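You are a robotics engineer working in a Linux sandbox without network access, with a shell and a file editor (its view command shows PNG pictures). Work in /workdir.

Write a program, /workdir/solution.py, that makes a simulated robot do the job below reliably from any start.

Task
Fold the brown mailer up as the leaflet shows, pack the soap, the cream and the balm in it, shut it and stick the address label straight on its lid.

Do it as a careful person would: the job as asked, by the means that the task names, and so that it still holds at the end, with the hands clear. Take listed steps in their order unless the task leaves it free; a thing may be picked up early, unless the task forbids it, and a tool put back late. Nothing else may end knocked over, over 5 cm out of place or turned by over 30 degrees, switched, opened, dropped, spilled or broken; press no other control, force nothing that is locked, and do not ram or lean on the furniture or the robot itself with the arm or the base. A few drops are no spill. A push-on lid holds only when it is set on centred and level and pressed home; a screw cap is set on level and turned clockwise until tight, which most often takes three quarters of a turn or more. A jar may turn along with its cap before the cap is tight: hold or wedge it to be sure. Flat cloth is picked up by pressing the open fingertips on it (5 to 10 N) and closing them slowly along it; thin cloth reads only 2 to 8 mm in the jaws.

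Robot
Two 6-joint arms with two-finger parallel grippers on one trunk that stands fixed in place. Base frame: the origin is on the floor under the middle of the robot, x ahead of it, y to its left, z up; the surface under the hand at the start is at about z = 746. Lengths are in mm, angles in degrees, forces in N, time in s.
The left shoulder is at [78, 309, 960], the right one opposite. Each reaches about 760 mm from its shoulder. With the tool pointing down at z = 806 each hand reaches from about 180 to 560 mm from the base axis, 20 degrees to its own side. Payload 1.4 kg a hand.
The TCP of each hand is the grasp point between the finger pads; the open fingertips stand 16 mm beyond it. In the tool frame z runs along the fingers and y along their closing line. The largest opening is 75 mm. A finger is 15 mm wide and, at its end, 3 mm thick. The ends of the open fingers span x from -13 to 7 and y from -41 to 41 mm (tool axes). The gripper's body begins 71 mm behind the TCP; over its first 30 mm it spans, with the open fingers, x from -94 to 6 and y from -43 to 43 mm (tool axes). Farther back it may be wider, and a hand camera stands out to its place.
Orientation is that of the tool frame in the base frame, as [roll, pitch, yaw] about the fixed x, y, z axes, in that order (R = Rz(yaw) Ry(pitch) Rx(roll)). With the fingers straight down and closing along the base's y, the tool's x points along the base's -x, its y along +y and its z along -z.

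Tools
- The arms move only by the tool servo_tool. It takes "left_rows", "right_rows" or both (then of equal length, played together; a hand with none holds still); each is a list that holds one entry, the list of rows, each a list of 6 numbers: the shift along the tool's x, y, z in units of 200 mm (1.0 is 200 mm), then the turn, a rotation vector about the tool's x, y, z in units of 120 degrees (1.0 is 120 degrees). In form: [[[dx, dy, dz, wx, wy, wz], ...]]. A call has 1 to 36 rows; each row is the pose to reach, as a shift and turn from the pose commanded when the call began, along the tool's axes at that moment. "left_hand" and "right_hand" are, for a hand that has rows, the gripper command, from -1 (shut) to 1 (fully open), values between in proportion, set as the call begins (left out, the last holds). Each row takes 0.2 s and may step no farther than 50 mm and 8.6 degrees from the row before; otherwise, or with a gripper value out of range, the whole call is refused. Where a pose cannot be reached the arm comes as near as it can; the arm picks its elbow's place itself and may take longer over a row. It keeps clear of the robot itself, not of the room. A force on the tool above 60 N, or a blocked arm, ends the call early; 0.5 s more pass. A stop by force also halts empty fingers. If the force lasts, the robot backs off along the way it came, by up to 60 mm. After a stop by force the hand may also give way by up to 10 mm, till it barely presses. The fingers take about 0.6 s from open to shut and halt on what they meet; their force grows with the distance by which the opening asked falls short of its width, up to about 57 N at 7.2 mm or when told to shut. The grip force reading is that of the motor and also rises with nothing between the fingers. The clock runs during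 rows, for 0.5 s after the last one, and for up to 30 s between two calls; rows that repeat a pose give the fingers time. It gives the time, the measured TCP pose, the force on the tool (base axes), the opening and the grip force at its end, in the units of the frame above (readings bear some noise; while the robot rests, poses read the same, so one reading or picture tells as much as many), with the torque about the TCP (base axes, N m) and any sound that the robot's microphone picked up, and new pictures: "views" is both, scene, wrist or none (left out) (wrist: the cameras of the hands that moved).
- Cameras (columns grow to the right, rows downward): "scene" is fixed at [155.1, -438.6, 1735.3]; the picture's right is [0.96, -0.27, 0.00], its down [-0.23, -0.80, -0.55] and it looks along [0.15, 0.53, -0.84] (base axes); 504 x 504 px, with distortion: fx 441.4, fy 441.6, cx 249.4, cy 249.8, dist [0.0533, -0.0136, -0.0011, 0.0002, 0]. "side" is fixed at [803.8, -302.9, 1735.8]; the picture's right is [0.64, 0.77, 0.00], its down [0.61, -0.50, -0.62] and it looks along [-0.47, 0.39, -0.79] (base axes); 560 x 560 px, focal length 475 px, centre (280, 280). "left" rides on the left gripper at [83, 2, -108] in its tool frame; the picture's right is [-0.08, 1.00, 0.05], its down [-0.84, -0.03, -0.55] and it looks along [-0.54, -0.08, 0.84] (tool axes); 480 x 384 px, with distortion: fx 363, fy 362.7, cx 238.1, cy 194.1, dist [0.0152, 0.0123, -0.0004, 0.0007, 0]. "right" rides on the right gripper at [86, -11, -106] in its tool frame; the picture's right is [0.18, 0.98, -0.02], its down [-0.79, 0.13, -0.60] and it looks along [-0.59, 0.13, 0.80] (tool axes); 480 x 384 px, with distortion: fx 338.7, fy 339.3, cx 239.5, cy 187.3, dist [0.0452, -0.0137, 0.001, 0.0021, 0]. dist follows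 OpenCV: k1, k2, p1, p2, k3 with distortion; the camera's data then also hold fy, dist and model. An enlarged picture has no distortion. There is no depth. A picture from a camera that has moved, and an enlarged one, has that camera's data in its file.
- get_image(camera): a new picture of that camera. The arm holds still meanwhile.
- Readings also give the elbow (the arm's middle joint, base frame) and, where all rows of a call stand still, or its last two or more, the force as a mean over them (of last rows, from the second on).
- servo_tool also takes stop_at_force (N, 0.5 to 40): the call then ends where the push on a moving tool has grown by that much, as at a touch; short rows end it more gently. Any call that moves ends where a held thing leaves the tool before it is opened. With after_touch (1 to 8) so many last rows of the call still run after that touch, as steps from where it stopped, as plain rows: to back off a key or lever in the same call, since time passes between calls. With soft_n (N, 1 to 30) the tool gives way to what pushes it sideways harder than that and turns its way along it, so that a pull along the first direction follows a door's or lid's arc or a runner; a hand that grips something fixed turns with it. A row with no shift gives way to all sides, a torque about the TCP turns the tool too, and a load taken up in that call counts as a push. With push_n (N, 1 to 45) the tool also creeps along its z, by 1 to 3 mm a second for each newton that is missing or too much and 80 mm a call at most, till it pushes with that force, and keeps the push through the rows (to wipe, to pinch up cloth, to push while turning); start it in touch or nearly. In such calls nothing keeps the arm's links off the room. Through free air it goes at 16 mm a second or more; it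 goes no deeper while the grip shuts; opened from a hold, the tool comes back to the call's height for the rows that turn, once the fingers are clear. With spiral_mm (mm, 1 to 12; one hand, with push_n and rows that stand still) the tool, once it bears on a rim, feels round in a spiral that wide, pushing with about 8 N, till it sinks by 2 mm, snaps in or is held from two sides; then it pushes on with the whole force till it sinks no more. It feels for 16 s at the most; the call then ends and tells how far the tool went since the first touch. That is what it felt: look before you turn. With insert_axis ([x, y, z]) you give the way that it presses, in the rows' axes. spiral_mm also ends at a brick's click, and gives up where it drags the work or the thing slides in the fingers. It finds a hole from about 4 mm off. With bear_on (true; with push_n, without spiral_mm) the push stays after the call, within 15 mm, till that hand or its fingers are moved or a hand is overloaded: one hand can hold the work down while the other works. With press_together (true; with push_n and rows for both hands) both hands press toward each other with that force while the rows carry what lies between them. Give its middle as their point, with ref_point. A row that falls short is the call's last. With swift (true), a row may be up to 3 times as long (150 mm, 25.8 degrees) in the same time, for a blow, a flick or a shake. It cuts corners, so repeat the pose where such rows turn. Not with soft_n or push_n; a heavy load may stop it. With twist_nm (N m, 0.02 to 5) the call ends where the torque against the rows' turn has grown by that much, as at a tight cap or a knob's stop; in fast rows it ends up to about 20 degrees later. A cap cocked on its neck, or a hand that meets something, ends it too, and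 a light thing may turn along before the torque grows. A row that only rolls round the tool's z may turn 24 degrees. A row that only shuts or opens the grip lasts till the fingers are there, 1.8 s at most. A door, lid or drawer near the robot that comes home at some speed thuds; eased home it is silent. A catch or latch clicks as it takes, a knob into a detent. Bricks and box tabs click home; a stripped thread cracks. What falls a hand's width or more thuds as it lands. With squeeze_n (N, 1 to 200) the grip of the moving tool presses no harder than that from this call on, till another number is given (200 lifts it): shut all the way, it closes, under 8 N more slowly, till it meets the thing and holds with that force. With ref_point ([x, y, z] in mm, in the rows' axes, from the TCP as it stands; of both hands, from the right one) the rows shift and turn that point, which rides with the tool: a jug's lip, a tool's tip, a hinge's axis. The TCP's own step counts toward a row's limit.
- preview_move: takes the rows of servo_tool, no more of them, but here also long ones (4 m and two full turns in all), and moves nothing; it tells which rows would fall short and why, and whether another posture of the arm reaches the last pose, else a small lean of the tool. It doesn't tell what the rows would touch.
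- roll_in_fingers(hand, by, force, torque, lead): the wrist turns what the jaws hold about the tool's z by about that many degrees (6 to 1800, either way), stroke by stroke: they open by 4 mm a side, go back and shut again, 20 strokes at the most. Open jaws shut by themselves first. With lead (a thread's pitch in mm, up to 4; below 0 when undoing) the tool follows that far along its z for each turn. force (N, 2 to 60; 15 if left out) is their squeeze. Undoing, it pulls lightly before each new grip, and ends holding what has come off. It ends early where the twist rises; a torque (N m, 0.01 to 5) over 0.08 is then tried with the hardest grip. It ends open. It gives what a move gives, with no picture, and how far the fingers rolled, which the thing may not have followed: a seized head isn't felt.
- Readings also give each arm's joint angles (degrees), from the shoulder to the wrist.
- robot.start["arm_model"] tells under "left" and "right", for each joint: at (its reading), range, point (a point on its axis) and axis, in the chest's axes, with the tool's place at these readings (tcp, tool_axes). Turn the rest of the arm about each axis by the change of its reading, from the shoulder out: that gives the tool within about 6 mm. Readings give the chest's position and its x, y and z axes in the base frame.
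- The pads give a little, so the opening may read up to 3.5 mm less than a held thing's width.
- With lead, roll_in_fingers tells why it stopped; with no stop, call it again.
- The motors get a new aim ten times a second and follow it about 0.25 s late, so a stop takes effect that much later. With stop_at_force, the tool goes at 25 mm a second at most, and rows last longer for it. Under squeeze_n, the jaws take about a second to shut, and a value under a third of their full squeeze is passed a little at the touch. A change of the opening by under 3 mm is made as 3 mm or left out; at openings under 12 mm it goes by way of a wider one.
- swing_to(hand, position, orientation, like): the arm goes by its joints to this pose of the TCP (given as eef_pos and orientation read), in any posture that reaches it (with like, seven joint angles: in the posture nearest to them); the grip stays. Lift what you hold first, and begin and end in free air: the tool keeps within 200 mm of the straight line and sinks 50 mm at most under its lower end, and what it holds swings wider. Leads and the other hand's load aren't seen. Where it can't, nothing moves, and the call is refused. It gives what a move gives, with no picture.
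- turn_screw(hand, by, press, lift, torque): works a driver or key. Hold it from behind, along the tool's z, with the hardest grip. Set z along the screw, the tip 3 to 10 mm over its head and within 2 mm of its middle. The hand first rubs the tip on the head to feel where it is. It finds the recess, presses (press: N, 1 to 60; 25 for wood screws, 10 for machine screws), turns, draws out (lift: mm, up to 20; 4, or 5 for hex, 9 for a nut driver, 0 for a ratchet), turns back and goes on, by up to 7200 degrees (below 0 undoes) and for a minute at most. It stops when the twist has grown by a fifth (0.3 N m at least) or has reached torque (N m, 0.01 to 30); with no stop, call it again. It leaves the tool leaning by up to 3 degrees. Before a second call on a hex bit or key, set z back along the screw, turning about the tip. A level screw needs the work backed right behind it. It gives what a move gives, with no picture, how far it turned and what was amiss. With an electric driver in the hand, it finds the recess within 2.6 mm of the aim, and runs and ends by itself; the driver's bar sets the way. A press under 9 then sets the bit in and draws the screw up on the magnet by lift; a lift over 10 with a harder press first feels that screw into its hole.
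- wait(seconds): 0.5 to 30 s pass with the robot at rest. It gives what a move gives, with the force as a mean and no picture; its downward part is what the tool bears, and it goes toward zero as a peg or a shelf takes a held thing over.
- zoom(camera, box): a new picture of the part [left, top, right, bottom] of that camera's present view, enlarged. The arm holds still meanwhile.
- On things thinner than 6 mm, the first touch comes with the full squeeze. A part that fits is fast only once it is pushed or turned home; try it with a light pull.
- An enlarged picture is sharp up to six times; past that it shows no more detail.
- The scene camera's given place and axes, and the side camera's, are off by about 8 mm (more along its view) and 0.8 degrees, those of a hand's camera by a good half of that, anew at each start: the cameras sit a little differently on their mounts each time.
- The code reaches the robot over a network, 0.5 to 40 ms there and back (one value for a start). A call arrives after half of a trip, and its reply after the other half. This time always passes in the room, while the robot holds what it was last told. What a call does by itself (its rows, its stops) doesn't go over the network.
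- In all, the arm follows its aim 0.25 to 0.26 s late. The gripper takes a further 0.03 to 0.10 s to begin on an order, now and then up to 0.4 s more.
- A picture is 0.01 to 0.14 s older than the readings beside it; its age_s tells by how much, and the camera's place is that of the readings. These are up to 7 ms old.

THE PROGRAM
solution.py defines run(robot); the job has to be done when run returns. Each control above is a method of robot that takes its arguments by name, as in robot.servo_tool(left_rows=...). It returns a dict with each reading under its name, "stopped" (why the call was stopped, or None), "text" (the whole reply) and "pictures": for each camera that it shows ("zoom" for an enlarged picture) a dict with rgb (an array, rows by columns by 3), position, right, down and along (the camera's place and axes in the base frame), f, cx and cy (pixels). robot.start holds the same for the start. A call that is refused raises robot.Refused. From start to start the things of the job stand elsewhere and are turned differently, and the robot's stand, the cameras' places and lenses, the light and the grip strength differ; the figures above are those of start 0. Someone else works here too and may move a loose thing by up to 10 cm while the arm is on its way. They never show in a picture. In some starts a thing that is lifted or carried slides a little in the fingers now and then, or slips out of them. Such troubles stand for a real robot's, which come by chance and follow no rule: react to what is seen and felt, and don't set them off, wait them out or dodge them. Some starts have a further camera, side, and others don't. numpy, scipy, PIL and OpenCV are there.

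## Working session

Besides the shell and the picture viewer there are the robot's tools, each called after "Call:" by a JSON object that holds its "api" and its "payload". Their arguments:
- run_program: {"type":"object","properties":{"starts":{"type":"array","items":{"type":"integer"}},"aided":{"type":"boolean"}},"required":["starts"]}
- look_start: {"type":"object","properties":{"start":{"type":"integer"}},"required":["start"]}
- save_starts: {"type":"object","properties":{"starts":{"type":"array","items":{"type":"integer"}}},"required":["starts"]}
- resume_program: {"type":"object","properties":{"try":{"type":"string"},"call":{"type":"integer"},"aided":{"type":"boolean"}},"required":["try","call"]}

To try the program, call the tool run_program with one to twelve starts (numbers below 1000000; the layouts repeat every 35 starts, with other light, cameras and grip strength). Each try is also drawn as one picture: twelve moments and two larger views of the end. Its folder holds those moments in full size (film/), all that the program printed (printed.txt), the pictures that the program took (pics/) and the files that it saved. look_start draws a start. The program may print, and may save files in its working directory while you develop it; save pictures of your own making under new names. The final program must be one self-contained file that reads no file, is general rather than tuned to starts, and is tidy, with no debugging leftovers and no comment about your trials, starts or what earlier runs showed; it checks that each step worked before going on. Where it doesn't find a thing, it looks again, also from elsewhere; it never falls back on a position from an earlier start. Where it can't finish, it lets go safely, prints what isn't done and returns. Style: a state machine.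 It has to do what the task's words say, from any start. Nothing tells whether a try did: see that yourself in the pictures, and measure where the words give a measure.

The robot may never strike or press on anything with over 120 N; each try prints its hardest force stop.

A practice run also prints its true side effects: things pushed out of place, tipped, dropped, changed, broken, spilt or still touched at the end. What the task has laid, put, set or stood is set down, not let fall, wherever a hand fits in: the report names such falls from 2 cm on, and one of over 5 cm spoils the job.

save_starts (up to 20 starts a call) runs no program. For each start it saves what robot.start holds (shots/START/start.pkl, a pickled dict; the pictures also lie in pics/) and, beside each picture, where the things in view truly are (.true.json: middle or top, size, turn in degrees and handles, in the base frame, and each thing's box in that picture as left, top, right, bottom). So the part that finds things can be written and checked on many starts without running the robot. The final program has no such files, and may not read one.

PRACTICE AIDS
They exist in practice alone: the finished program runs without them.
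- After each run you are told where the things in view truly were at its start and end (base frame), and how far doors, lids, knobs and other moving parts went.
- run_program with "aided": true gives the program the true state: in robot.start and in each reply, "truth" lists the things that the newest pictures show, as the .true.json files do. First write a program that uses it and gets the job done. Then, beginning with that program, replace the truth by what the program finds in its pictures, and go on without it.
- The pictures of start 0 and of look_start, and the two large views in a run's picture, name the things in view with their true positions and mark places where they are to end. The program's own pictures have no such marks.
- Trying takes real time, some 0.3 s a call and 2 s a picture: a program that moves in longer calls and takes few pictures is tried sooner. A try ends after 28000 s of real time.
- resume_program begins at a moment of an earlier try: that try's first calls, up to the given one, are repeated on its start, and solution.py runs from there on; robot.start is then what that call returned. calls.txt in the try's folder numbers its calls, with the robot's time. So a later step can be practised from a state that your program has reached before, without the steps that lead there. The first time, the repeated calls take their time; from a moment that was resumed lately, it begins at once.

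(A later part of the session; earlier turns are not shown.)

```bash
cd /workdir && cat > tools/backs.py <<'E'
import sys,glob,pickle,re
for d in sorted(sum((glob.glob('/workdir/runs/%s*'%p) for p in sys.argv[2:]),[])):
    try: log=pickle.load(open(d+'/log.pkl','rb')); N=open(d+'/notes.txt').read()
    except Exception: continue
    m=re.search(r'\[(\d+) \d+s\] over l',N); a=re.search(r'\[(\d+) \d+s\] == CHECKPOINT back',N); r=re.search(r'\[(\d+) \d+s\] == CHECKPOINT roll left',N); e1=re.search(r'\[(\d+) \d+s\] == CHECKPOINT ear left back',N)
    if not (m and a): continue
    out=[];last=-99;peak=0
    for e in log:
        if int(a[1])<=e['n']<=int(m[1]):
            if e['n']==int(r[1]): out.append('| ROLL')
            if e['n']==int(e1[1]): out.append('| EAR')
            for t in e['reply'].get('truth') or []:
                if t['name']=='brown mailer %s wall'%sys.argv[1]:
                    if t['now']>peak: peak=t['now']; out=['peak %.0f'%peak]; last=peak
                    elif abs(t['now']-last)>0.7 and t['now']<120: out.append('%.1f@%d'%(t['now'],e['n']-int(r[1]))); last=t['now']
    print(d[-12:-9],d[-3:],' '.join(out),'over@',int(m[1])-int(r[1]))
E
python3 tools/backs.py back 093 098 099 102
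```

```text
093 208 peak 147 86.2@-61 | EAR 72.8@-36 | ROLL 88.0@2 86.3@4 over@ 12
093 210 peak 150 87.6@-61 | EAR 75.5@-36 | ROLL 88.2@2 83.3@6 over@ 12
093 211 peak 149 88.4@-80 | EAR 76.9@-36 | ROLL 89.0@2 over@ 10
093 212 peak 152 87.9@-61 | EAR 74.4@-36 | ROLL 87.8@2 over@ 10
093 214 peak 151 89.3@-61 | EAR 75.9@-36 | ROLL 88.1@2 over@ 12
093 215 peak 150 88.6@-55 | EAR 75.5@-32 | ROLL 88.5@2 over@ 11
093 216 peak 155 89.4@-61 | EAR 77.0@-36 | ROLL 87.3@2 over@ 10
093 217 peak 150 90.1@-68 89.2@-67 | EAR 76.5@-37 | ROLL 88.1@2 86.0@6 over@ 12
093 218 peak 149 88.6@-61 | EAR 76.7@-36 | ROLL 87.3@2 over@ 10
093 219 peak 148 88.1@-62 | EAR 76.0@-37 | ROLL 87.7@2 over@ 10
098 220 peak 149 88.4@-61 | EAR 76.5@-36 | ROLL 87.2@2 over@ 12
098 221 peak 149 87.8@-61 | EAR 75.3@-36 | ROLL 88.6@2 86.5@6 over@ 12
098 222 peak 156 88.7@-61 | EAR 77.3@-36 | ROLL 87.8@3 over@ 11
098 223 peak 159 92.7@-62 | EAR 79.4@-37 80.9@-10 | ROLL 87.8@2 over@ 10
098 224 peak 150 88.5@-61 | EAR 75.9@-36 | ROLL 88.5@2 over@ 10
098 225 peak 158 91.4@-61 | EAR 79.5@-36 | ROLL 87.8@2 over@ 10
098 226 peak 150 88.9@-61 | EAR 77.1@-36 | ROLL 89.0@2 over@ 12
098 227 peak 150 88.8@-62 | EAR 77.0@-37 | ROLL 88.6@3 over@ 11
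098 228 peak 147 86.6@-61 | EAR 73.9@-36 | ROLL 88.1@2 86.7@4 over@ 10
098 229 peak 145 85.2@-55 | EAR 67.1@-32 68.4@-15 | ROLL 86.8@2 85.2@4 over@ 9
098 230 peak 149 89.7@-61 | EAR 79.0@-36 | ROLL 88.7@2 66.8@12 over@ 12
098 231 peak 150 88.5@-61 | EAR 76.3@-36 | ROLL 88.1@2 over@ 10
099 206 peak 154 89.3@-61 | EAR 76.4@-36 | ROLL 88.2@2 over@ 10
099 210 peak 150 88.2@-61 | EAR 75.7@-36 | ROLL 87.8@2 84.9@6 over@ 12
099 221 peak 150 88.0@-61 | EAR 75.7@-36 | ROLL 89.1@2 88.1@4 87.1@6 over@ 12
099 225 peak 159 91.8@-83 86.5@-57 | EAR 78.4@-37 79.4@-10 | ROLL 88.3@2 over@ 10
099 230 peak 149 90.1@-61 | EAR 79.9@-36 | ROLL 88.1@2 81.1@12 over@ 12
099 232 peak 152 89.1@-61 | EAR 74.6@-36 75.6@-10 | ROLL 88.3@2 87.2@6 over@ 12
099 233 peak 147 86.6@-79 | EAR 67.7@-36 68.4@-17 | ROLL 88.0@2 86.7@4 over@ 12
099 234 peak 149 88.3@-55 | EAR 74.6@-32 | ROLL 87.2@2 over@ 9
099 235 peak 149 89.1@-61 | EAR 77.6@-36 | ROLL 88.3@2 79.1@12 over@ 12
099 236 peak 150 88.3@-61 | EAR 74.1@-36 74.9@-7 | ROLL 88.4@2 85.5@6 over@ 12
102 253 peak 150 87.3@-71 | EAR 73.4@-37 | ROLL 88.3@3 87.5@5 over@ 11
102 255 peak 154 87.9@-71 | EAR 76.1@-37 | ROLL 89.6@2 88.2@4 84.5@6 over@ 12
```

```bash
cd /workdir && cat src/f_moves.py src/d_plan.py; cat tools/ctx.py tools/mm
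```

```text
from e_survey import *  # DEV


# ---------------------------------------------------------------- planned moves

class Stop:
    """A place for the fingertips, on a face with this normal, while the mailer has these angles."""

    def __init__(self, point, normal, angles, skip=(), lean=180):
        self.point, self.normal, self.angles, self.skip, self.lean = point, normal, angles, skip, lean

    def poses(self, turns, spot=TIP):
        reach = np.abs(self.normal @ turns) @ vec(6.1, 1.9, 0)
        return poses_at(self.point + reach[:, None] * self.normal, turns, spot)


def fork(rim, way, opening, tilt, lean=0.0, out=0.0, up=0.0, depth=0.0):
    """Tool pose astride an edge, which lies so deep on the outer finger's pad. At tilt 90 the fingers
    run along the panel; way tells on which side the camera is."""
    r = rot(EX, -tilt) @ rot(EY, lean) @ leaning(0, 0, 180 if way > 0 else 0)
    return rim @ frame(r, vec(0, out, up) - r @ vec(0, way * opening / 2, TIP[2] - depth))


class Mover(Bench):
    """Moves whose hand orientation is chosen by the room there is."""

    def strain(self, hand, poses, angles, opening=0.0, skip=(), mate=True, push=np.zeros(3)):
        """Per pose: 0 with ample room, 1 where the arm just touches something or a joint is at its end."""
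        arm, poses = self.arms[hand], np.asarray(poses)
        q = arm.posture(poses)[0]
        cost = np.maximum((18 - arm.chain.margin(q)) / 14, (34 - q[:, 2]) / 22)
        cost = np.maximum(cost, (16 - plate_gap(arm, q, opening, push)) / 13)
        near = np.flatnonzero(cost < 1)
        cost[cost >= 1] += 3
        if not len(near):
            return cost
        centres, radii, _ = body_spheres(arm, poses[near], opening)
        want = np.full(len(radii), 20.0)
        spheres = hand_spheres(opening)
        want[:len(spheres)] = np.clip(0.2 * np.hypot(spheres[:, 0], spheres[:, 2] - TIP[2]), 0, 20)
        free = centres[..., 2].copy()
        low = free - radii < 250
        lying = [n for n, t in folded(angles).items() if t[2, 2] > 0.999 and t[2, 3] < 1]
        free[low] = np.minimum(free[low], card_distance(centres[low], self.place, angles, lying + list(skip)))
        for place, half in self.boxes():
            free = np.minimum(free, box_distance(centres, place, half) - 4)
        lack = ((want - free + radii) / (want + 2.5)).max(-1)
        if mate:
            theirs = self.arms[other(hand)]
            there, their_radii, _ = body_spheres(theirs, theirs.goal, theirs.opening)
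            big, bigger = radii > 3, their_radii > 3
            apart = sphere_gap(centres[:, big], radii[big], there[bigger], their_radii[bigger])
            lack = np.maximum(lack, (40 - apart) / 26)
        cost[near] = np.maximum(cost[near], lack)
        return np.maximum(cost, 0)

    def across(self, hand, poses, opening=0.0):
        """Per pose, how far the arm reaches over the mailer's middle, into the other arm's half."""
        centres, radii, _ = body_spheres(self.arms[hand], poses, opening)
        return (radii - SIGN[hand] * apply(inv(self.place), centres)[..., 1]).max(1)

    def plan(self, hand, stops, liking=None, opening=0.0, spot=TIP, turns=None, mate=True):
        """One tool pose per stop, with much room and little turning from one to the next."""
        turns = self.place[:3, :3] @ (LEANINGS if turns is None else turns)
        extra = np.zeros(len(turns)) if liking is None else liking(turns)
        trail, total = [], None
        strains = []  # TRACE
        for stop in stops:
            poses = stop.poses(turns, spot)
            strain = self.strain(hand, poses, stop.angles, opening, stop.skip, mate)
            good = np.flatnonzero((strain < 1.4) & (-turns[:, 2, 2] >= math.cos(math.radians(stop.lean))))
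            if not len(good):
                note("no room at", len(trail), strain.min(), self.strain(hand, poses, stop.angles, opening, stop.skip, False).min())  # TRACE
                raise Failure(f"the {hand} hand has no room for its move")
            q = self.arms[hand].posture(poses[good])[0]
            cost, before = 2 * strain[good] ** 2 / (1.5 - strain[good]) + extra[good], None
            if trail:
                turn = turn_between(turns[good], trail[-1][0][:, :3, :3])
                step = turn / 150 + (turn / 50) ** 2 + 1e3 * (turn > 36)
                step += total + 1e3 * (np.abs(q[:, None, 5] - trail[-1][1][:, 5]) > 70)
                before = step.argmin(1)
                cost = cost + step.min(1)
            total = cost
            trail.append((poses[good], q, before))
            strains.append(strain[good])  # TRACE
        if total.min() > 1e3:
            raise Failure(f"the {hand} hand has no room for its move")
        i, path = total.argmin(), []
        worst = []  # TRACE
        for poses, _, before in trail[::-1]:
            path.append(poses[i])
            worst.append(strains.pop()[i])  # TRACE
            i = None if before is None else before[i]
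        note("plan", hand, [lean_of(inv(self.place) @ p) for p in path[::-1]], np.array(worst[::-1]))  # TRACE
        return path[::-1]

    def choose(self, hand, options, stages, mate=True, skip=()):
        """The option whose poses have most room. Each stage is (pose of an option, angles, opening)."""
        strains = np.array([self.strain(hand, [pose(*o) for _, o in options], angles, opening, skip, mate)
                            for pose, angles, opening in stages])
        worst = strains.max(0)
        best = np.argmin(worst ** 2 + 0.2 * strains.mean(0) + 5 * (worst >= 1) + [cost for cost, _ in options])
        note("choose", hand, options[best][1], strains[:, best])  # TRACE
        if worst[best] >= 0.8: k = stages[strains[:, best].argmax()]; "MOCK" in globals() and draw(self, {hand: k[0](*options[best][1])}, k[1], {hand: k[2]}); note(why(self, hand, k[0](*options[best][1]), k[1], k[2], skip))  # TRACE
        if worst[best] >= 1.3:
            raise Failure(f"the {hand} hand has no room for its move")
        return options[best][1]

    def lookout(self, hand, points, way, distance):
        """A pose from which the hand's camera sees the points clear of the fingers, from about this way and distance."""
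        arm = self.arms[hand]
        eye = arm.eye()
        sight = eye[:3, :3] @ unit(vec(0, -0.2, 1))
        off = np.degrees(np.arccos(np.clip(-(LEANINGS @ sight) @ unit(way), -1, 1)))
        turns, off = LEANINGS[off < 50], off[off < 50]
        scales, middle = (1, 0.8, 1.3), (points.min(0) + points.max(0)) / 2
        poses = np.vstack([poses_at(middle, turns, eye[:3, 3] + k * distance * sight) for k in scales])
        q = arm.posture(poses)[0]
        cost = np.concatenate([(off / 20) ** 2 + 3 * abs(k - 1) for k in scales])
        cost += np.linalg.norm((q - arm.q) * LEVER, axis=1) / 500 + 1e3 * ((arm.chain.margin(q) < 6) | (q[:, 2] < 20))
        eyes, tip = poses @ eye, apply(inv(eye), TIP)
        x, y, z = np.moveaxis((points - eyes[:, None, :3, 3]) @ eyes[:, :3, :3], -1, 0)
        behind_fingers = np.abs(x / z - tip[0] / tip[2]) < 0.05 + 0.75 * (y / z - tip[1] / tip[2])
        cost += 6 * ((np.abs(x) > 0.62 * z) | (np.abs(y) > 0.49 * z) | behind_fingers).mean(1)
        for part in np.array_split(np.argsort(cost)[:600], 10):
            good = part[(self.room(hand, poses[part], arm.opening).min(-1) > 25) & (cost[part] < 1e3)]
            if len(good):
                return poses[good[0]]
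        raise Failure(f"the {hand} hand has no room to look")

    def panel(self, name, angles=None):
        return self.place @ folded(self.angles if angles is None else angles)[name]

    def face(self, panel, point, angles=None):
        """Where a point of a panel lies, and the normal of the panel's inner face."""
        t = self.panel(panel, angles)
        return apply(t, point), t[:3, 2]

    def rim(self, panel, point, heading, angles=None):
        """A frame on a panel's edge: x along the edge, y outward, z off the inner face."""
        return self.panel(panel, angles) @ placed(*point, heading - 90)

    def shape(self, changes):
        return {**self.angles, **changes}

    def hold(self, hand, u, spots, force, shapes=(), opening=0.0, height=THICK):
        """Press the mailer on the table at one of these spots across it, clear of the shapes that it is to take.

        Open fingers keep it from turning.
        """
        arm, outboard = self.arms[hand], abs(spots[0]) > WIDTH
        if outboard:
            self.angles.update({f"{hand} {part}": 0.0 for part in ("outer", "top", "inner")})
        turns = self.place[:3, :3] @ (STANCES if opening else LEANINGS[LEANINGS[:, 2, 2] < -0.7])
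        poses = np.vstack([Stop(apply(self.place, (u, v, height)), EZ, self.angles).poses(turns) for v in spots])
        strain = np.max([self.strain(hand, poses, self.shape(a), opening, (), False, -force * EZ)
                         for a in shapes or [{}]], 0)
        across = self.across(hand, poses, opening)
        cost = 3 * strain ** 2 + across / 60 + 2 * (1 + poses[:, 2, 2])
        lead = np.abs(arm.lead(arm.posture(poses)[0], -force * EZ)).max(1)
        # The fingertips skid away under a wrist that gives too much.
        cost += (np.maximum(lead - (21 if opening else 12), 0) / 4) ** 2
        pose = poses[cost.argmin()]
        note("hold", hand, u, spots[cost.argmin() // len(turns)], force, lean_of(inv(self.place) @ pose), strain[cost.argmin()], "lead", lead[cost.argmin()], "across", across[cost.argmin()])  # TRACE
        if strain[cost.argmin()] >= 0.9: note(why(self, hand, pose, self.shape((shapes or [{}])[-1]), opening)); "MOCK" in globals() and draw(self, {hand: pose}, self.shape((shapes or [{}])[-1]), {hand: opening})  # TRACE
        if strain[cost.argmin()] >= 1.3:
            raise Failure(f"the {hand} hand has no room to hold the mailer")
        raised = math.tan(math.radians(self.angles["bottom" if u > -DEPTH else "front"])) * abs(u + DEPTH)
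        self.release(hand)
        self.go(hand, shifted(pose, (20 + raised) * EZ), opening, [shifted(pose, 0.7 * raised * EZ)], 40)
        self.holds[hand] = "flap" if outboard else "face"
        self.shove(hand, [pose], [-force / 2 * EZ], 20)
        self.rig.press(hand, -force * EZ, 6)

    def slide(self, nook, outward, places, opposite=(-1, -1, 1)):
        """Close two fingertips in on the mailer, at this point and its opposite, and slide it through these places."""
        stages = [self.place]
        for place in places:
            a, n = stages[-1], steps_between(stages[-1], place, 7, 2.0)
            stages += [blend(a, place, (i + 1) / n) for i in range(n)]
        stages = [blend(*stages[:2], k) for k in (0, 0.15, 0.5)] + stages[1:] + stages[-1:] * 2
        paths, pushes, clear, down = {}, {}, {}, 1.7 * (nook[2] == 0)
        for hand, s in SIGN.items():
            turns = np.array([leaning(h, t, 180 - s * k) for t in (0, 8, 16, 24, 32)
                              for h in range(0, 360 if t else 1, 30) for k in (0, 30, 60, 90)])
            middle, flip = stages[len(stages) // 2][:3, :3], np.maximum(opposite, s)

            def at(place, out=0.0):
                point = apply(place, (nook + out * (outward + 30 * EZ)) * flip)
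                return Stop(point, EZ, self.angles).poses(place[:3, :3] @ middle.T @ turns)

            checks = [at(p) for p in stages[::4]] + [at(stages[0], 1), at(stages[-1], 1)]
            strain = np.max([self.strain(hand, poses, self.angles, 0, PANELS if i else (), bool(paths) and not i)
                             for i, poses in enumerate(checks)], 0)
            over = np.maximum(self.across(hand, checks[0]) + 25, 0)
            best = np.argmin(3 * strain ** 2 + 8 * turns[:, 2, 2] + turns[:, 0, 0] / 2 + over / 20)
            note("slide", hand, lean_of(turns[best]), strain[best], over[best])  # TRACE
            if strain[best] >= 1.3:
                raise Failure(f"the {hand} hand has no room to slide the mailer")
            path = paths[hand] = [at(p)[best] for p in stages]
            drags = [unit(b[:3, 3] - a[:3, 3] + 3 * EZ) * vec(1, 1, 0) for a, b in zip(path, path[1:])]
            pushes[hand] = np.array([down * (drag - EZ) - (0.5 if down else 2.5) * p[:3, :3] @ unit(flip * outward)
                                     for drag, p in zip(drags, stages)])
            clear[hand] = [shifted(path[i], stages[i][:3, :3] @ (flip * outward)) for i in (0, -1)]
            self.go(hand, shifted(clear[hand][0], 20 * EZ), 0, clear[hand][:1], 40)
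        self.rig.play({h: clear[h][:1] + through(clear[h][0], paths[h][:1], 25) for h in HANDS}, None,
                      {h: np.linspace(-down * EZ, pushes[h][0] + down / 4 * EZ, 5) for h in HANDS})
        count, extra = len(stages) - 1, {hand: np.zeros(3) for hand in HANDS}
        for rows in np.array_split(np.arange(count - 1), math.ceil(count / 4)) + [[count - 1]]:
            self.rig.play({h: [paths[h][i + 1] for i in rows] for h in HANDS}, None, {h: pushes[h][rows] + extra[h] for h in HANDS})
            extra = {h: np.clip(extra[h] + 0.5 * self.arms[h].lag() * vec(1, 1, 0), -3, 3) for h in HANDS}
            for h in paths: st(self, "slide %s" % extra[h], h)  # TRACE
        self.place = stages[-1]
        self.rig.play({h: [shifted(blend(paths[h][-1], clear[h][1], k), 30 * k * k * EZ) for k in (0, 0.3, 0.6, 1)] for h in HANDS})

    def lift_off(self, hand, height=25):
        self.rig.press(hand, np.zeros(3), 2)
        self.rig.line(hand, [shifted(self.arms[hand].goal, height * EZ)], 60)

    def release(self, hand):
        """End this hand's hold on the mailer, if it has one."""
        hold = self.holds.pop(hand, None)
        if hold in ("face", "flap"):
            self.lift_off(hand, 14)
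        elif hold == "corner":
            self.rig.press(hand, np.zeros(3), 2)
            self.rig.grip(hand, 75)
            self.rig.line(hand, [backed(self.arms[hand].goal, 65)], 60)
        elif hold:
            self.rig.press(hand, np.zeros(3), 1)
            self.rig.grip(hand, 30, 2)
            self.rig.line(hand, [shifted(self.arms[hand].goal, (HEIGHT + 16 - self.arms[hand].tip[2]) * EZ)])

    def shove(self, hand, poses, pushes, speed=60, grip=None):
        """Go through the poses while the fingertips exert the push that belongs to each."""
        arm = self.arms[hand]
        if DEV.get("step") and len(poses) > 2: return [(self.shove(hand, [p], [f], speed, grip), st(self, "step", hand, DEV["step"](arm))) for p, f in zip(poses, pushes)]  # TRACE
        path, forces = [arm.goal], [arm.push]
        for pose, push in zip(poses, pushes):
            leg = through(path[-1], [pose], speed)
            path += leg
            forces += list(np.linspace(forces[-1], push, len(leg) + 1)[1:])
        self.rig.play({hand: path[1:]}, None if grip is None else {hand: grip}, {hand: forces[1:]})

    def guide(self, hand, poses, pushes, speed=40, extra=np.zeros(3)):
        """Shove through the poses one by one, and add to the pushes what it takes to keep up."""
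        for pose, push in zip(poses, pushes):
            self.shove(hand, [pose], [push + extra], speed)
            extra = np.clip(extra + 0.6 * self.arms[hand].lag(), -2.5, 2.5)
            st(self, "guide %s" % extra, hand)  # TRACE
        return extra
from c_rig import *  # DEV


# ---------------------------------------------------------------- room to move

def hand_spheres(opening):
    """Spheres (x, y, z, radius) in tool axes that fill the gripper and its camera."""
    spheres = []
    for z in (14.5, 11.5, 8.5, 5.5, 2, -2, -7, -13, -21, -31, -42, -53):
        r = np.interp(z, FINGER_Z, FINGER_HALF) / 2
        back = np.interp(z, (-53, -46, -33, 16), (-95, -73, -53, -6))
        for x in np.linspace(6.5 - r, back + 1.3 * r, 2 + int((6.5 - back) / (8 + 2 * r))):
            spheres += [(x, s * (opening / 2 + r), z, r + 0.5) for s in (1, -1)]
    reach = max(39, opening / 2 + 24) - 11
    spheres += [(x, y, -74, 14) for x in np.linspace(-4, -85, 4) for y in np.linspace(-reach, reach, 4)]
    spheres += [(-44, 0, z, 30) for z in (-105, -135)] + [(-80, 0, -98, 17), (84, 0, -120, 21)]
    spheres += [(x, 0, -120, 9) for x in (-5, 15, 35, 55)]
    return np.array(spheres, float)


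LINK_BLEND = np.array([np.eye(5)[i] * (1 - s) + np.eye(5)[i + 1] * s for i in (0, 1) for s in np.arange(0, 1, 0.2)]
                      + list(np.eye(5)[2:]))
LINK_RADII = vec(48, 38, 38, 38, 48, 52, 42, 38, 38, 38, 44, 40, 48)


def body_spheres(arm, poses, opening=0.0, loaded=False):
    """Centres (pose, sphere, 3) and radii of the whole arm at these tool poses, and its joints' margins."""
    poses = np.asarray(poses)
    q, joints = arm.posture(poses)
    hand = np.vstack([hand_spheres(opening), *arm.load * loaded])
    centres = hand[:, :3] @ np.swapaxes(poses[..., :3, :3], -1, -2) + poses[..., None, :3, 3]
    return np.concatenate([centres, LINK_BLEND @ joints], -2), np.r_[hand[:, 3], LINK_RADII], arm.chain.margin(q)


Block = namedtuple("Block", "place half")


def box_distance(points, place, half):
    d = np.abs(apply(inv(place), points)) - half
    return np.linalg.norm(np.maximum(d, 0), axis=-1) + np.minimum(d.max(-1), 0)


def plate_gap(arm, q, opening, push=np.zeros(3)):
    """Room left before the robot would refuse these postures as too near its own mounting plate."""
    tools = arm.chain.links(q + arm.lead(q, push))[0]
    hand = hand_spheres(opening)
    hand = np.vstack([hand[hand[:, 3] > 6], (-44, 0, -175, 38)])
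    centres = hand[:, :3] @ np.swapaxes(tools[..., :3, :3], -1, -2) + tools[..., None, :3, 3]
    plate = frame(p=arm.chain.points[0] * vec(1, 0, 1) - 80 * EZ)
    return (box_distance(centres, plate, vec(126, 430, 36)) - hand[:, 3]).min(-1)


def sphere_gap(a, ra, b, rb):
    """Least gap between two sets of spheres; leading axes broadcast."""
    a, b = a.astype(np.float32), b.astype(np.float32)
    d = a @ np.swapaxes(-2 * b, -1, -2)
    d += (a * a).sum(-1)[..., :, None]
    d += (b * b).sum(-1)[..., None, :]
    np.sqrt(np.maximum(d, 0, out=d), out=d)
    d -= (ra[:, None] + rb).astype(np.float32)
    return d.min((-1, -2))


def card_distance(points, place, angles, skip=()):
    """Distance of points from the mailer's panels."""
    best = np.full(points.shape[:-1], 90.0)
    for name, t in folded(angles).items():
        if name not in skip:
            p = apply(inv(place @ t), points)
            above = np.maximum(np.abs(p[..., 2] - MID) - MID, 0)
            near = above < best
            beside = PANELS[name].outside(p[near][:, :2])
            best[near] = np.minimum(best[near], np.where(above[near] > 0, np.hypot(above[near], np.maximum(beside, 0)),
                                                         np.maximum(beside, -6)))
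    return best


# How far (mm) a degree of each joint moves the hand.
LEVER = vec(8, 8, 7, 4.5, 3.5, 2)


def joint_line(a, b):
    return np.linspace(a, b, 2 + int(np.linalg.norm((b - a) * LEVER) / 7))[1:]


def search_way(start, goal, free):
    """Corners of a free way in joint space, found by growing a tree from each end."""
    random = np.random.default_rng(0)
    trees = [[(start, None)], [(goal, None)]]

    def grow(tree, aim):
        i = int(np.argmin([np.linalg.norm((aim - q) * LEVER) for q, _ in tree]))
        line = joint_line(tree[i][0], aim)
        count = 0
        for first in range(0, len(line), 12):
            if count == first:
                count += int(np.cumprod(free(line[first:first + 12])).sum())
        if count > 2 or count == len(line):
            tree.append((line[-1 if count == len(line) else count - 2], i))
        return count == len(line)

    def branch(tree, i):
        return [] if i is None else [tree[i][0]] + branch(tree, tree[i][1])

    for turn in range(1500):
        near, far = trees[turn % 2], trees[1 - turn % 2]
        aim = near[random.integers(len(near))][0] + random.normal(size=6) * random.choice((20, 50, 110)) / LEVER
        if grow(near, aim) and grow(far, aim):
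            way = branch(trees[0], -1)[::-1] + branch(trees[1], -1)[1:]
            short = [0]
            while short[-1] < len(way) - 1:
                short.append(next(k for k in range(len(way) - 1, short[-1], -1)
                                  if k == short[-1] + 1 or free(joint_line(way[short[-1]], way[k])).all()))
            return [way[k] for k in short]
    return None


def leaning(heading, tilt, spin):
    """Tool axes with the wrist leant by tilt toward heading and the camera toward about spin (degrees)."""
    return rot(rot(EZ, heading) @ EY, tilt) @ rot(EZ, spin + 180) @ DOWN


def all_leanings():
    turns = []
    for tilt in range(0, 101, 11):
        count = max(1, round(32 * math.sin(math.radians(tilt))))
        turns += [leaning(360 * i / count, tilt, spin) for i in range(count) for spin in range(0, 360, 18)]
    return np.array(turns)


LEANINGS = all_leanings()
STANCES = np.array([leaning(spin, tilt, spin) for spin in range(0, 360, 10) for tilt in range(-30, 31, 10)])


def poses_at(points, turns, spot=TIP):
    """Tool poses with these axes that bring the tool's spot to the points."""
    poses = np.tile(np.eye(4), (len(turns), 1, 1))
    poses[:, :3, :3], poses[:, :3, 3] = turns, points - turns @ spot
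    return poses


def turn_between(a, b):
    """Angles (degrees) between each of the axes a and each of the axes b."""
    return np.degrees(np.arccos(np.clip((a.reshape(-1, 9) @ b.reshape(-1, 9).T - 1) / 2, -1, 1)))
"""ctx(ck) -> namespace of the dev build and a revived job (no robot)"""
import sys,glob,pickle,zlib,base64
def ctx(ck,cls='Mover',extra=''):
    s='\n'.join(l for f in sorted(glob.glob('/workdir/src/[a-z]_*.py')) for l in open(f).read().split('\n') if not l.endswith('# DEV'))
    g={'__name__':'sol'}; exec(compile(s+'\n'+extra,'all.py','exec'),g); open('/tmp/all.py','w').write(s)
    g['CHECKPOINT']=base64.b64encode(zlib.compress(open('/workdir/runs/'+ck,'rb').read()))
    class R: start={h+'_joint angles':[0]*7 for h in ('left','right')}; Refused=KeyError
    return g,g['revive'](g[cls],R)
#!/bin/sh
# mock several starts, show only trouble
cd /workdir; python3 tools/build.py exp/${X:-job}.py
echo "$@" | tr ' ' '\n' | OMP_NUM_THREADS=1 xargs -P2 -I{} sh -c 'timeout 250 python3 tools/mock.py {} > /tmp/mm_{}.txt 2>&1'
for n in "$@"; do awk -v n=$n '/CHECKPOINT/{s=$5" "$6" "$7} /folding place/{fp=$0; sub(/.*place/,"",fp)} /FAILURE|Error|no view| q\[/{l=$0; sub(/^[^\]]*\] /,"",l); print "   ",s,":",l} END{print n,fp,"->",s}' /tmp/mm_$n.txt | sed 's/TRUE//; s/  */ /g' | cut -c1-190; done
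```

```bash
cd /workdir && ls runs/102_start255/ck_* | tr '\n' ' ' | sed 's/runs.102_start255.//g'; cat > /tmp/f.py <<'E'
import sys; sys.path.insert(0,'tools')
from ctx import *
import numpy as np
g,job=ctx('102_start255/ck_243.pkl','Job'); globals().update({k:v for k,v in g.items() if not k.startswith('__')})
print(job.place[:2,3],heading_of(job.place))
job.angles['back']=82
for k in ('leaflet',): print(k, job.obstacles[k].place[:3,3])
def best(hand,panel,point):
    stops=[job.behind(panel,point,a,10*(i==0)) for i,a in enumerate([{'back':82},{'back':88}])]
    turns=job.place[:3,:3]@LEANINGS
    return np.max([job.strain(hand,s.poses(turns),s.angles,0,(),False) for s in stops],0).min()
for x,y,yaw in [(405,-100,0),(405,-40,0),(405,0,0),(430,40,0),(440,70,0),(450,105,0),(405,60,0)]:
    job.place=placed(x,y,yaw)
    print(x,y,yaw,' '.join('%s:'%h+' '.join('%.1f'%best(h,p,(u,SIGN[h]*v)) for p,u,v in (('lid',175,70),('back',110,75),('tuck',250,60))) for h in HANDS))
E
python3 /tmp/f.py
```

```text
ck_0.pkl ck_105.pkl ck_139.pkl ck_154.pkl ck_176.pkl ck_203.pkl ck_212.pkl ck_221.pkl ck_243.pkl ck_280.pkl ck_285.pkl ck_293.pkl ck_301.pkl ck_313.pkl ck_342.pkl ck_352.pkl ck_361.pkl ck_372.pkl ck_381.pkl ck_391.pkl ck_79.pkl [436.8  25.6] 13.281781586906865
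leaflet [890.8  41.1   0. ]
405 -100 0 left:0.3 0.4 0.4 right:0.7 0.7 1.0
405 -40 0 left:0.3 0.4 0.4 right:0.5 0.6 0.6
405 0 0 left:0.4 0.4 0.5 right:0.5 0.6 0.5
430 40 0 left:0.5 0.5 0.6 right:0.5 0.6 0.5
440 70 0 left:0.5 0.5 0.8 right:0.5 0.6 0.5
450 105 0 left:0.8 0.5 1.0 right:0.6 0.8 0.6
405 60 0 left:0.5 0.4 0.5 right:0.5 0.4 0.4
```

```bash
cd /workdir && cat > tools/picmap.py <<'E'
"""picmap.py RUN a b: call numbers, times and picture files"""
import sys,glob,os
d='/workdir/runs/'+sys.argv[1]; pics=sorted((os.path.basename(p)[:-4] for p in glob.glob(d+'/pics/*.png')),key=lambda s:int(s.split('_')[0])); L=[l.split() for l in open(d+'/calls.txt')]
n=sum(l[3] in('get_image','zoom') for l in L); pics=pics[len(pics)-n:]; out=[]; t=0
for l in L:
    p=pics.pop(0) if l[3] in('get_image','zoom') else l[3][0]+'%.1f'%(float(l[1])-t); t=float(l[1])
    if int(sys.argv[2])<=int(l[0])<=int(sys.argv[3]): out.append(l[0]+':'+p)
print(' '.join(out))
E
python3 tools/picmap.py 101_start253 325 430; sed -n '/def find_cartons/,/def find_board/p' src/g_sight.py
```

```text
325:s4.7 326:372_left 327:s1.6 328:s1.3 329:s6.6 330:s2.1 331:s1.4 332:s6.4 333:s3.0 334:s1.2 335:s1.7 336:s4.5 337:384_left 338:385_zoom 339:386_zoom 340:s2.8 341:388_left 342:s2.6 343:391_left 344:s4.7 345:393_left 346:s1.6 347:s1.3 348:s6.6 349:s3.2 350:s1.3 351:s1.8 352:s5.0 353:s1.1 354:s1.4 355:s4.1 356:s1.3 357:s0.8 358:s3.2 359:408_left 360:409_zoom 361:410_zoom 362:s4.2 363:412_left 364:s6.3 365:414_left 366:s1.6 367:416_left 368:s1.6 369:418_left 370:s4.1 371:420_left 372:s3.7 373:422_left 374:s1.6 375:s1.3 376:s6.6 377:s2.1 378:s1.4 379:s6.0 380:s3.0 381:s1.2 382:s1.7 383:s4.5 384:434_left 385:435_zoom 386:436_zoom 387:s2.7 388:438_left 389:s4.4 390:440_left 391:s1.6 392:442_left 393:s2.4 394:444_left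 395:s1.5 396:s3.8 397:s1.3 398:s6.9 399:s2.6 400:s1.1 401:s1.6 402:s4.5 403:454_left 404:455_zoom 405:456_zoom 406:s2.3 407:458_left 408:s2.7 409:s4.0 410:s1.8 411:s1.1 412:s2.0 413:s3.8 414:465_left 415:466_zoom 416:467_zoom 417:s7.4 418:s1.3 419:s5.0 420:w3.5 421:s2.6 422:s1.2 423:s1.1 424:s3.8 425:477_left 426:478_zoom 427:479_zoom 428:s6.0 429:s1.1 430:s1.0
    def find_cartons(self, names, spots):
        """Look at the spots in turn, and straight at any carton of which only a part shows."""
        missing = set(names)
        for view in self.views("left", spots):
            missing -= self.spot_cartons(view)
            for name in sorted(missing):
                for hull in patches(coloured(view, self.arms["left"].tint, name), 9)[:name in missing]:
                    glimpse = Block(frame(p=view.on_plane(hull, view.pose, CARTON_HEIGHT).mean(0)), vec(70, 70, 0))
                    for closer in self.views("left", self.around(glimpse, 340)[:1]):
                        missing -= self.spot_cartons(closer)
            if not missing:
                return
        raise Failure(f"the {' and the '.join(sorted(missing))} cannot be found")

    def still_lies(self, name):
        """Whether the left hand, close above the carton, sees it where it was found."""
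        view = self.rig.picture("left")
        expected = filled(view, view.project(corners(self.goods[name]), view.pose))
        near = coloured(view, self.arms["left"].tint, name) & cv2.dilate(expected, np.ones((61, 61)))
        seen = filled(view, np.argwhere(near)[:, ::-1]) if near.any() else near
        note("still lies", name, (seen & expected).sum() / (seen | expected).sum())  # TRACE
        return (seen & expected).sum() > 0.55 * (seen | expected).sum()

    def lies_inside(self, name):
        """Whether a look into the open box shows this carton. Card in the shade looks reddish, too."""
        tint = self.arms["left"].tint + (0, 0.07 * (name == "balm"), 0)
        inside = Block(self.place @ frame(p=(0, 0, HEIGHT / 2)), vec(DEPTH, WIDTH, HEIGHT / 2))
        spots = [(corners(inside), self.place[:3, :3] @ way, 330) for way in ((-0.25, 0.1, 1), (0, 0.4, 1))]
        for view in self.views("left", spots):
            px = np.argwhere(coloured(view, tint, name))[:, ::-1].astype(float)
            points = view.on_plane(px, view.pose, HEIGHT / 2) if len(px) else np.zeros((0, 3))
            distances = np.linalg.norm(points - view.pose[:3, 3], axis=1)[box_distance(points, *inside) < 5]
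            note("inside", name, ((distances / view.f[0]) ** 2).sum() / CARTONS[name].prod())  # TRACE
            if ((distances / view.f[0]) ** 2).sum() > 0.2 * CARTONS[name].prod():
                return True
        return False

    def find_board(self):
```

```bash
cd /workdir && python3 tools/ps.py 101_start253 4 400 391 393 409 410 412 414 416 418 420 422 434 438
```

```text
(no output)
```

View /workdir/view/a.png

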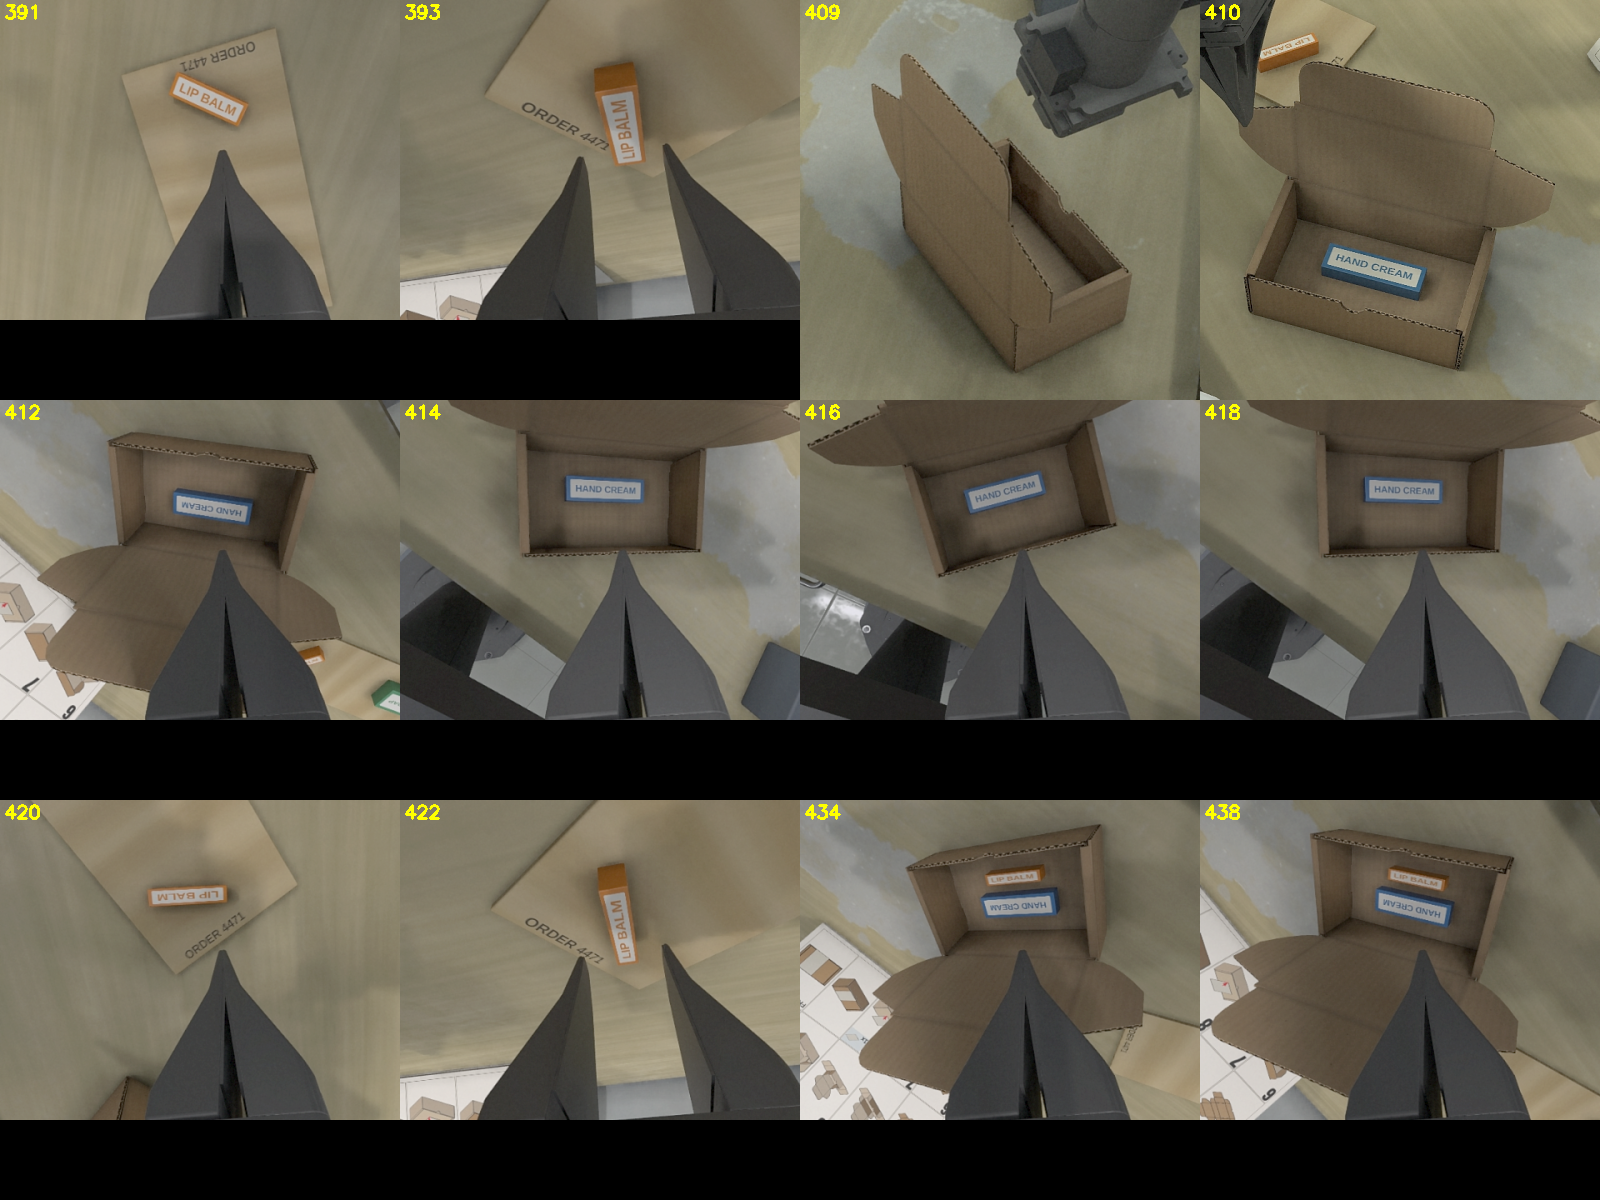

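```bash
cd /workdir; cat tools/dent.py; cat exp/squeeze2.py; cat > /tmp/g.py <<'E'
import pickle,glob,re
for d in sorted(glob.glob('/workdir/runs/099*')+glob.glob('/workdir/runs/102*')):
    log={e['n']:e for e in pickle.load(open(d+'/log.pkl','rb'))}; N=open(d+'/notes.txt').read()
    for n,name in re.findall(r'\[(\d+) \d+s\] gripped (cream|balm)',N):
        n=int(n); out=[]
        for k in range(n-3,n+3):
            r=log[k]['reply']; t=[t for t in r.get('truth') or [] if t['name']==name]
            out.append('%.1fs w%.1f F%.0f %s%s'%(r['clock']-log[k-1]['reply']['clock'],r['left_grip_width'],r['left_grip_force'],('[%.1f]'%min(t[0]['size'][:2]) if t and k in(n-3,n) else ''),r.get('heard','')))
        print(d[-3:],name,' | '.join(out))
E
python3 /tmp/g.py
```

```text
import glob,pickle,sys,numpy as np
rows=[]
for d in sorted(glob.glob('runs/0[89][0-9]_*')+glob.glob('runs/1[0-9][0-9]_*')):
    if int(d[5:8]) in (94,95,96,97) or int(d[5:8])<int(sys.argv[1]): continue
    try: L=pickle.load(open(d+'/log.pkl','rb'))
    except Exception: continue
    notes=open(d+'/notes.txt').read().split('\n'); by={e['n']:e for e in L}; size={}
    for e in L:
        for t in e['reply'].get('truth') or []:
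            if t['name'] in('cream','balm','soap') and t['name'] not in size: size[t['name']]=t['size']
    for l in notes:
        for n in ('cream','balm'):
            if '] gripped '+n in l and n in size:
                k=int(l[1:].split()[0]); a,b=by[k-1]['reply'],by[k]['reply']; s=sorted(size[n][:2])
                w={'cream':(s[1]+.8)/3.26,'balm':(s[1]-.7)/3.2}[n]; w=np.clip(w,s[0]-.5,s[0]+.5)
                o,f=a['left_grip_width'],b['left_grip_width']
                if 10<f<o-3: rows.append(((o-w)%3,w-f,d[5:8]+d[-4:],n,w,o,'crack' in str(b.get('heard')),b['left_grip_force'],b['clock']-a['clock']))
for r in sorted(rows,key=lambda r:r[int(sys.argv[2])]): print('%.1f %4.1f %s %s%s t%.1f'%(r[0],r[1],r[2][4:],r[3][0],'C'*r[6],r[8]))
def main(robot):
    job=revive(Job,robot); arm=job.arms['left']; plain=job.rig.grip
    class Stop_(Exception): pass
    def R():
        s='%.1f%s'%(arm.opening,job.rig.heard); job.rig.heard=''; return s
    for f,to in ((1,0),(1,15),(4,0),(7,0)):
        plain('left',75,3,squeeze_n=200); t0=DEV['clock']; out=[]; home=arm.goal
        for i in range(4):
            job.rig.play({'left':[shifted(home,3*(i%2==0)*EZ)]},{'left':to} if i==0 else None,None,**({'squeeze_n':f} if i==0 else {})); out.append('%.1fs:'%(DEV['clock']-t0)+R())
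        note('speed',f,to,*out)
    plain('left',0,3,squeeze_n=200)
    def grip(hand,width,rows=3,**o):
        if o.get('squeeze_n')!=GENTLE: return plain(hand,width,rows,**o)
        w0=arm.opening; out=[]; w={'cream':30.9,'balm':22.9}[DEV['nm']]
        plain(hand,w+6,2,squeeze_n=2)
        for i in range(20):
            plain(hand,w+2.2,2); a=arm.opening-w; plain(hand,w-1,3,squeeze_n=2); out.append('%.1f>'%a+R()); w=max(arm.opening,w-0.3); plain(hand,w+6,2)
        note(DEV['nm'],'step',*out); out=[]
        for i in range(20):
            plain(hand,w+1.2,2); a=arm.opening-w; plain(hand,0,3,squeeze_n=2); out.append('%.1f>'%a+R()); w=arm.opening; plain(hand,w+5,2)
        note(DEV['nm'],'near',*out)
        plain(hand,w0,3,squeeze_n=200); job.lift_off(hand,50); raise Stop_()
    job.rig.grip=grip
    for name in ('cream','balm'):
        job.find_cartons([name],job.around(job.obstacles[name],260))
        DEV['nm']=name
        try: job.pick(name)
        except Stop_: passTraceback (most recent call last):
  File "/tmp/g.py", line 8, in <module>
    out.append('%.1fs w%.1f F%.0f %s%s'%(r['clock']-log[k-1]['reply']['clock'],r['left_grip_width'],r['left_grip_force'],('[%.1f]'%min(t[0]['size'][:2]) if t and k in(n-3,n) else ''),r.get('heard','')))
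                                                    ~~~~~~~~~~~~~~~~~^^^^^^^^^
KeyError: 'clock'
```

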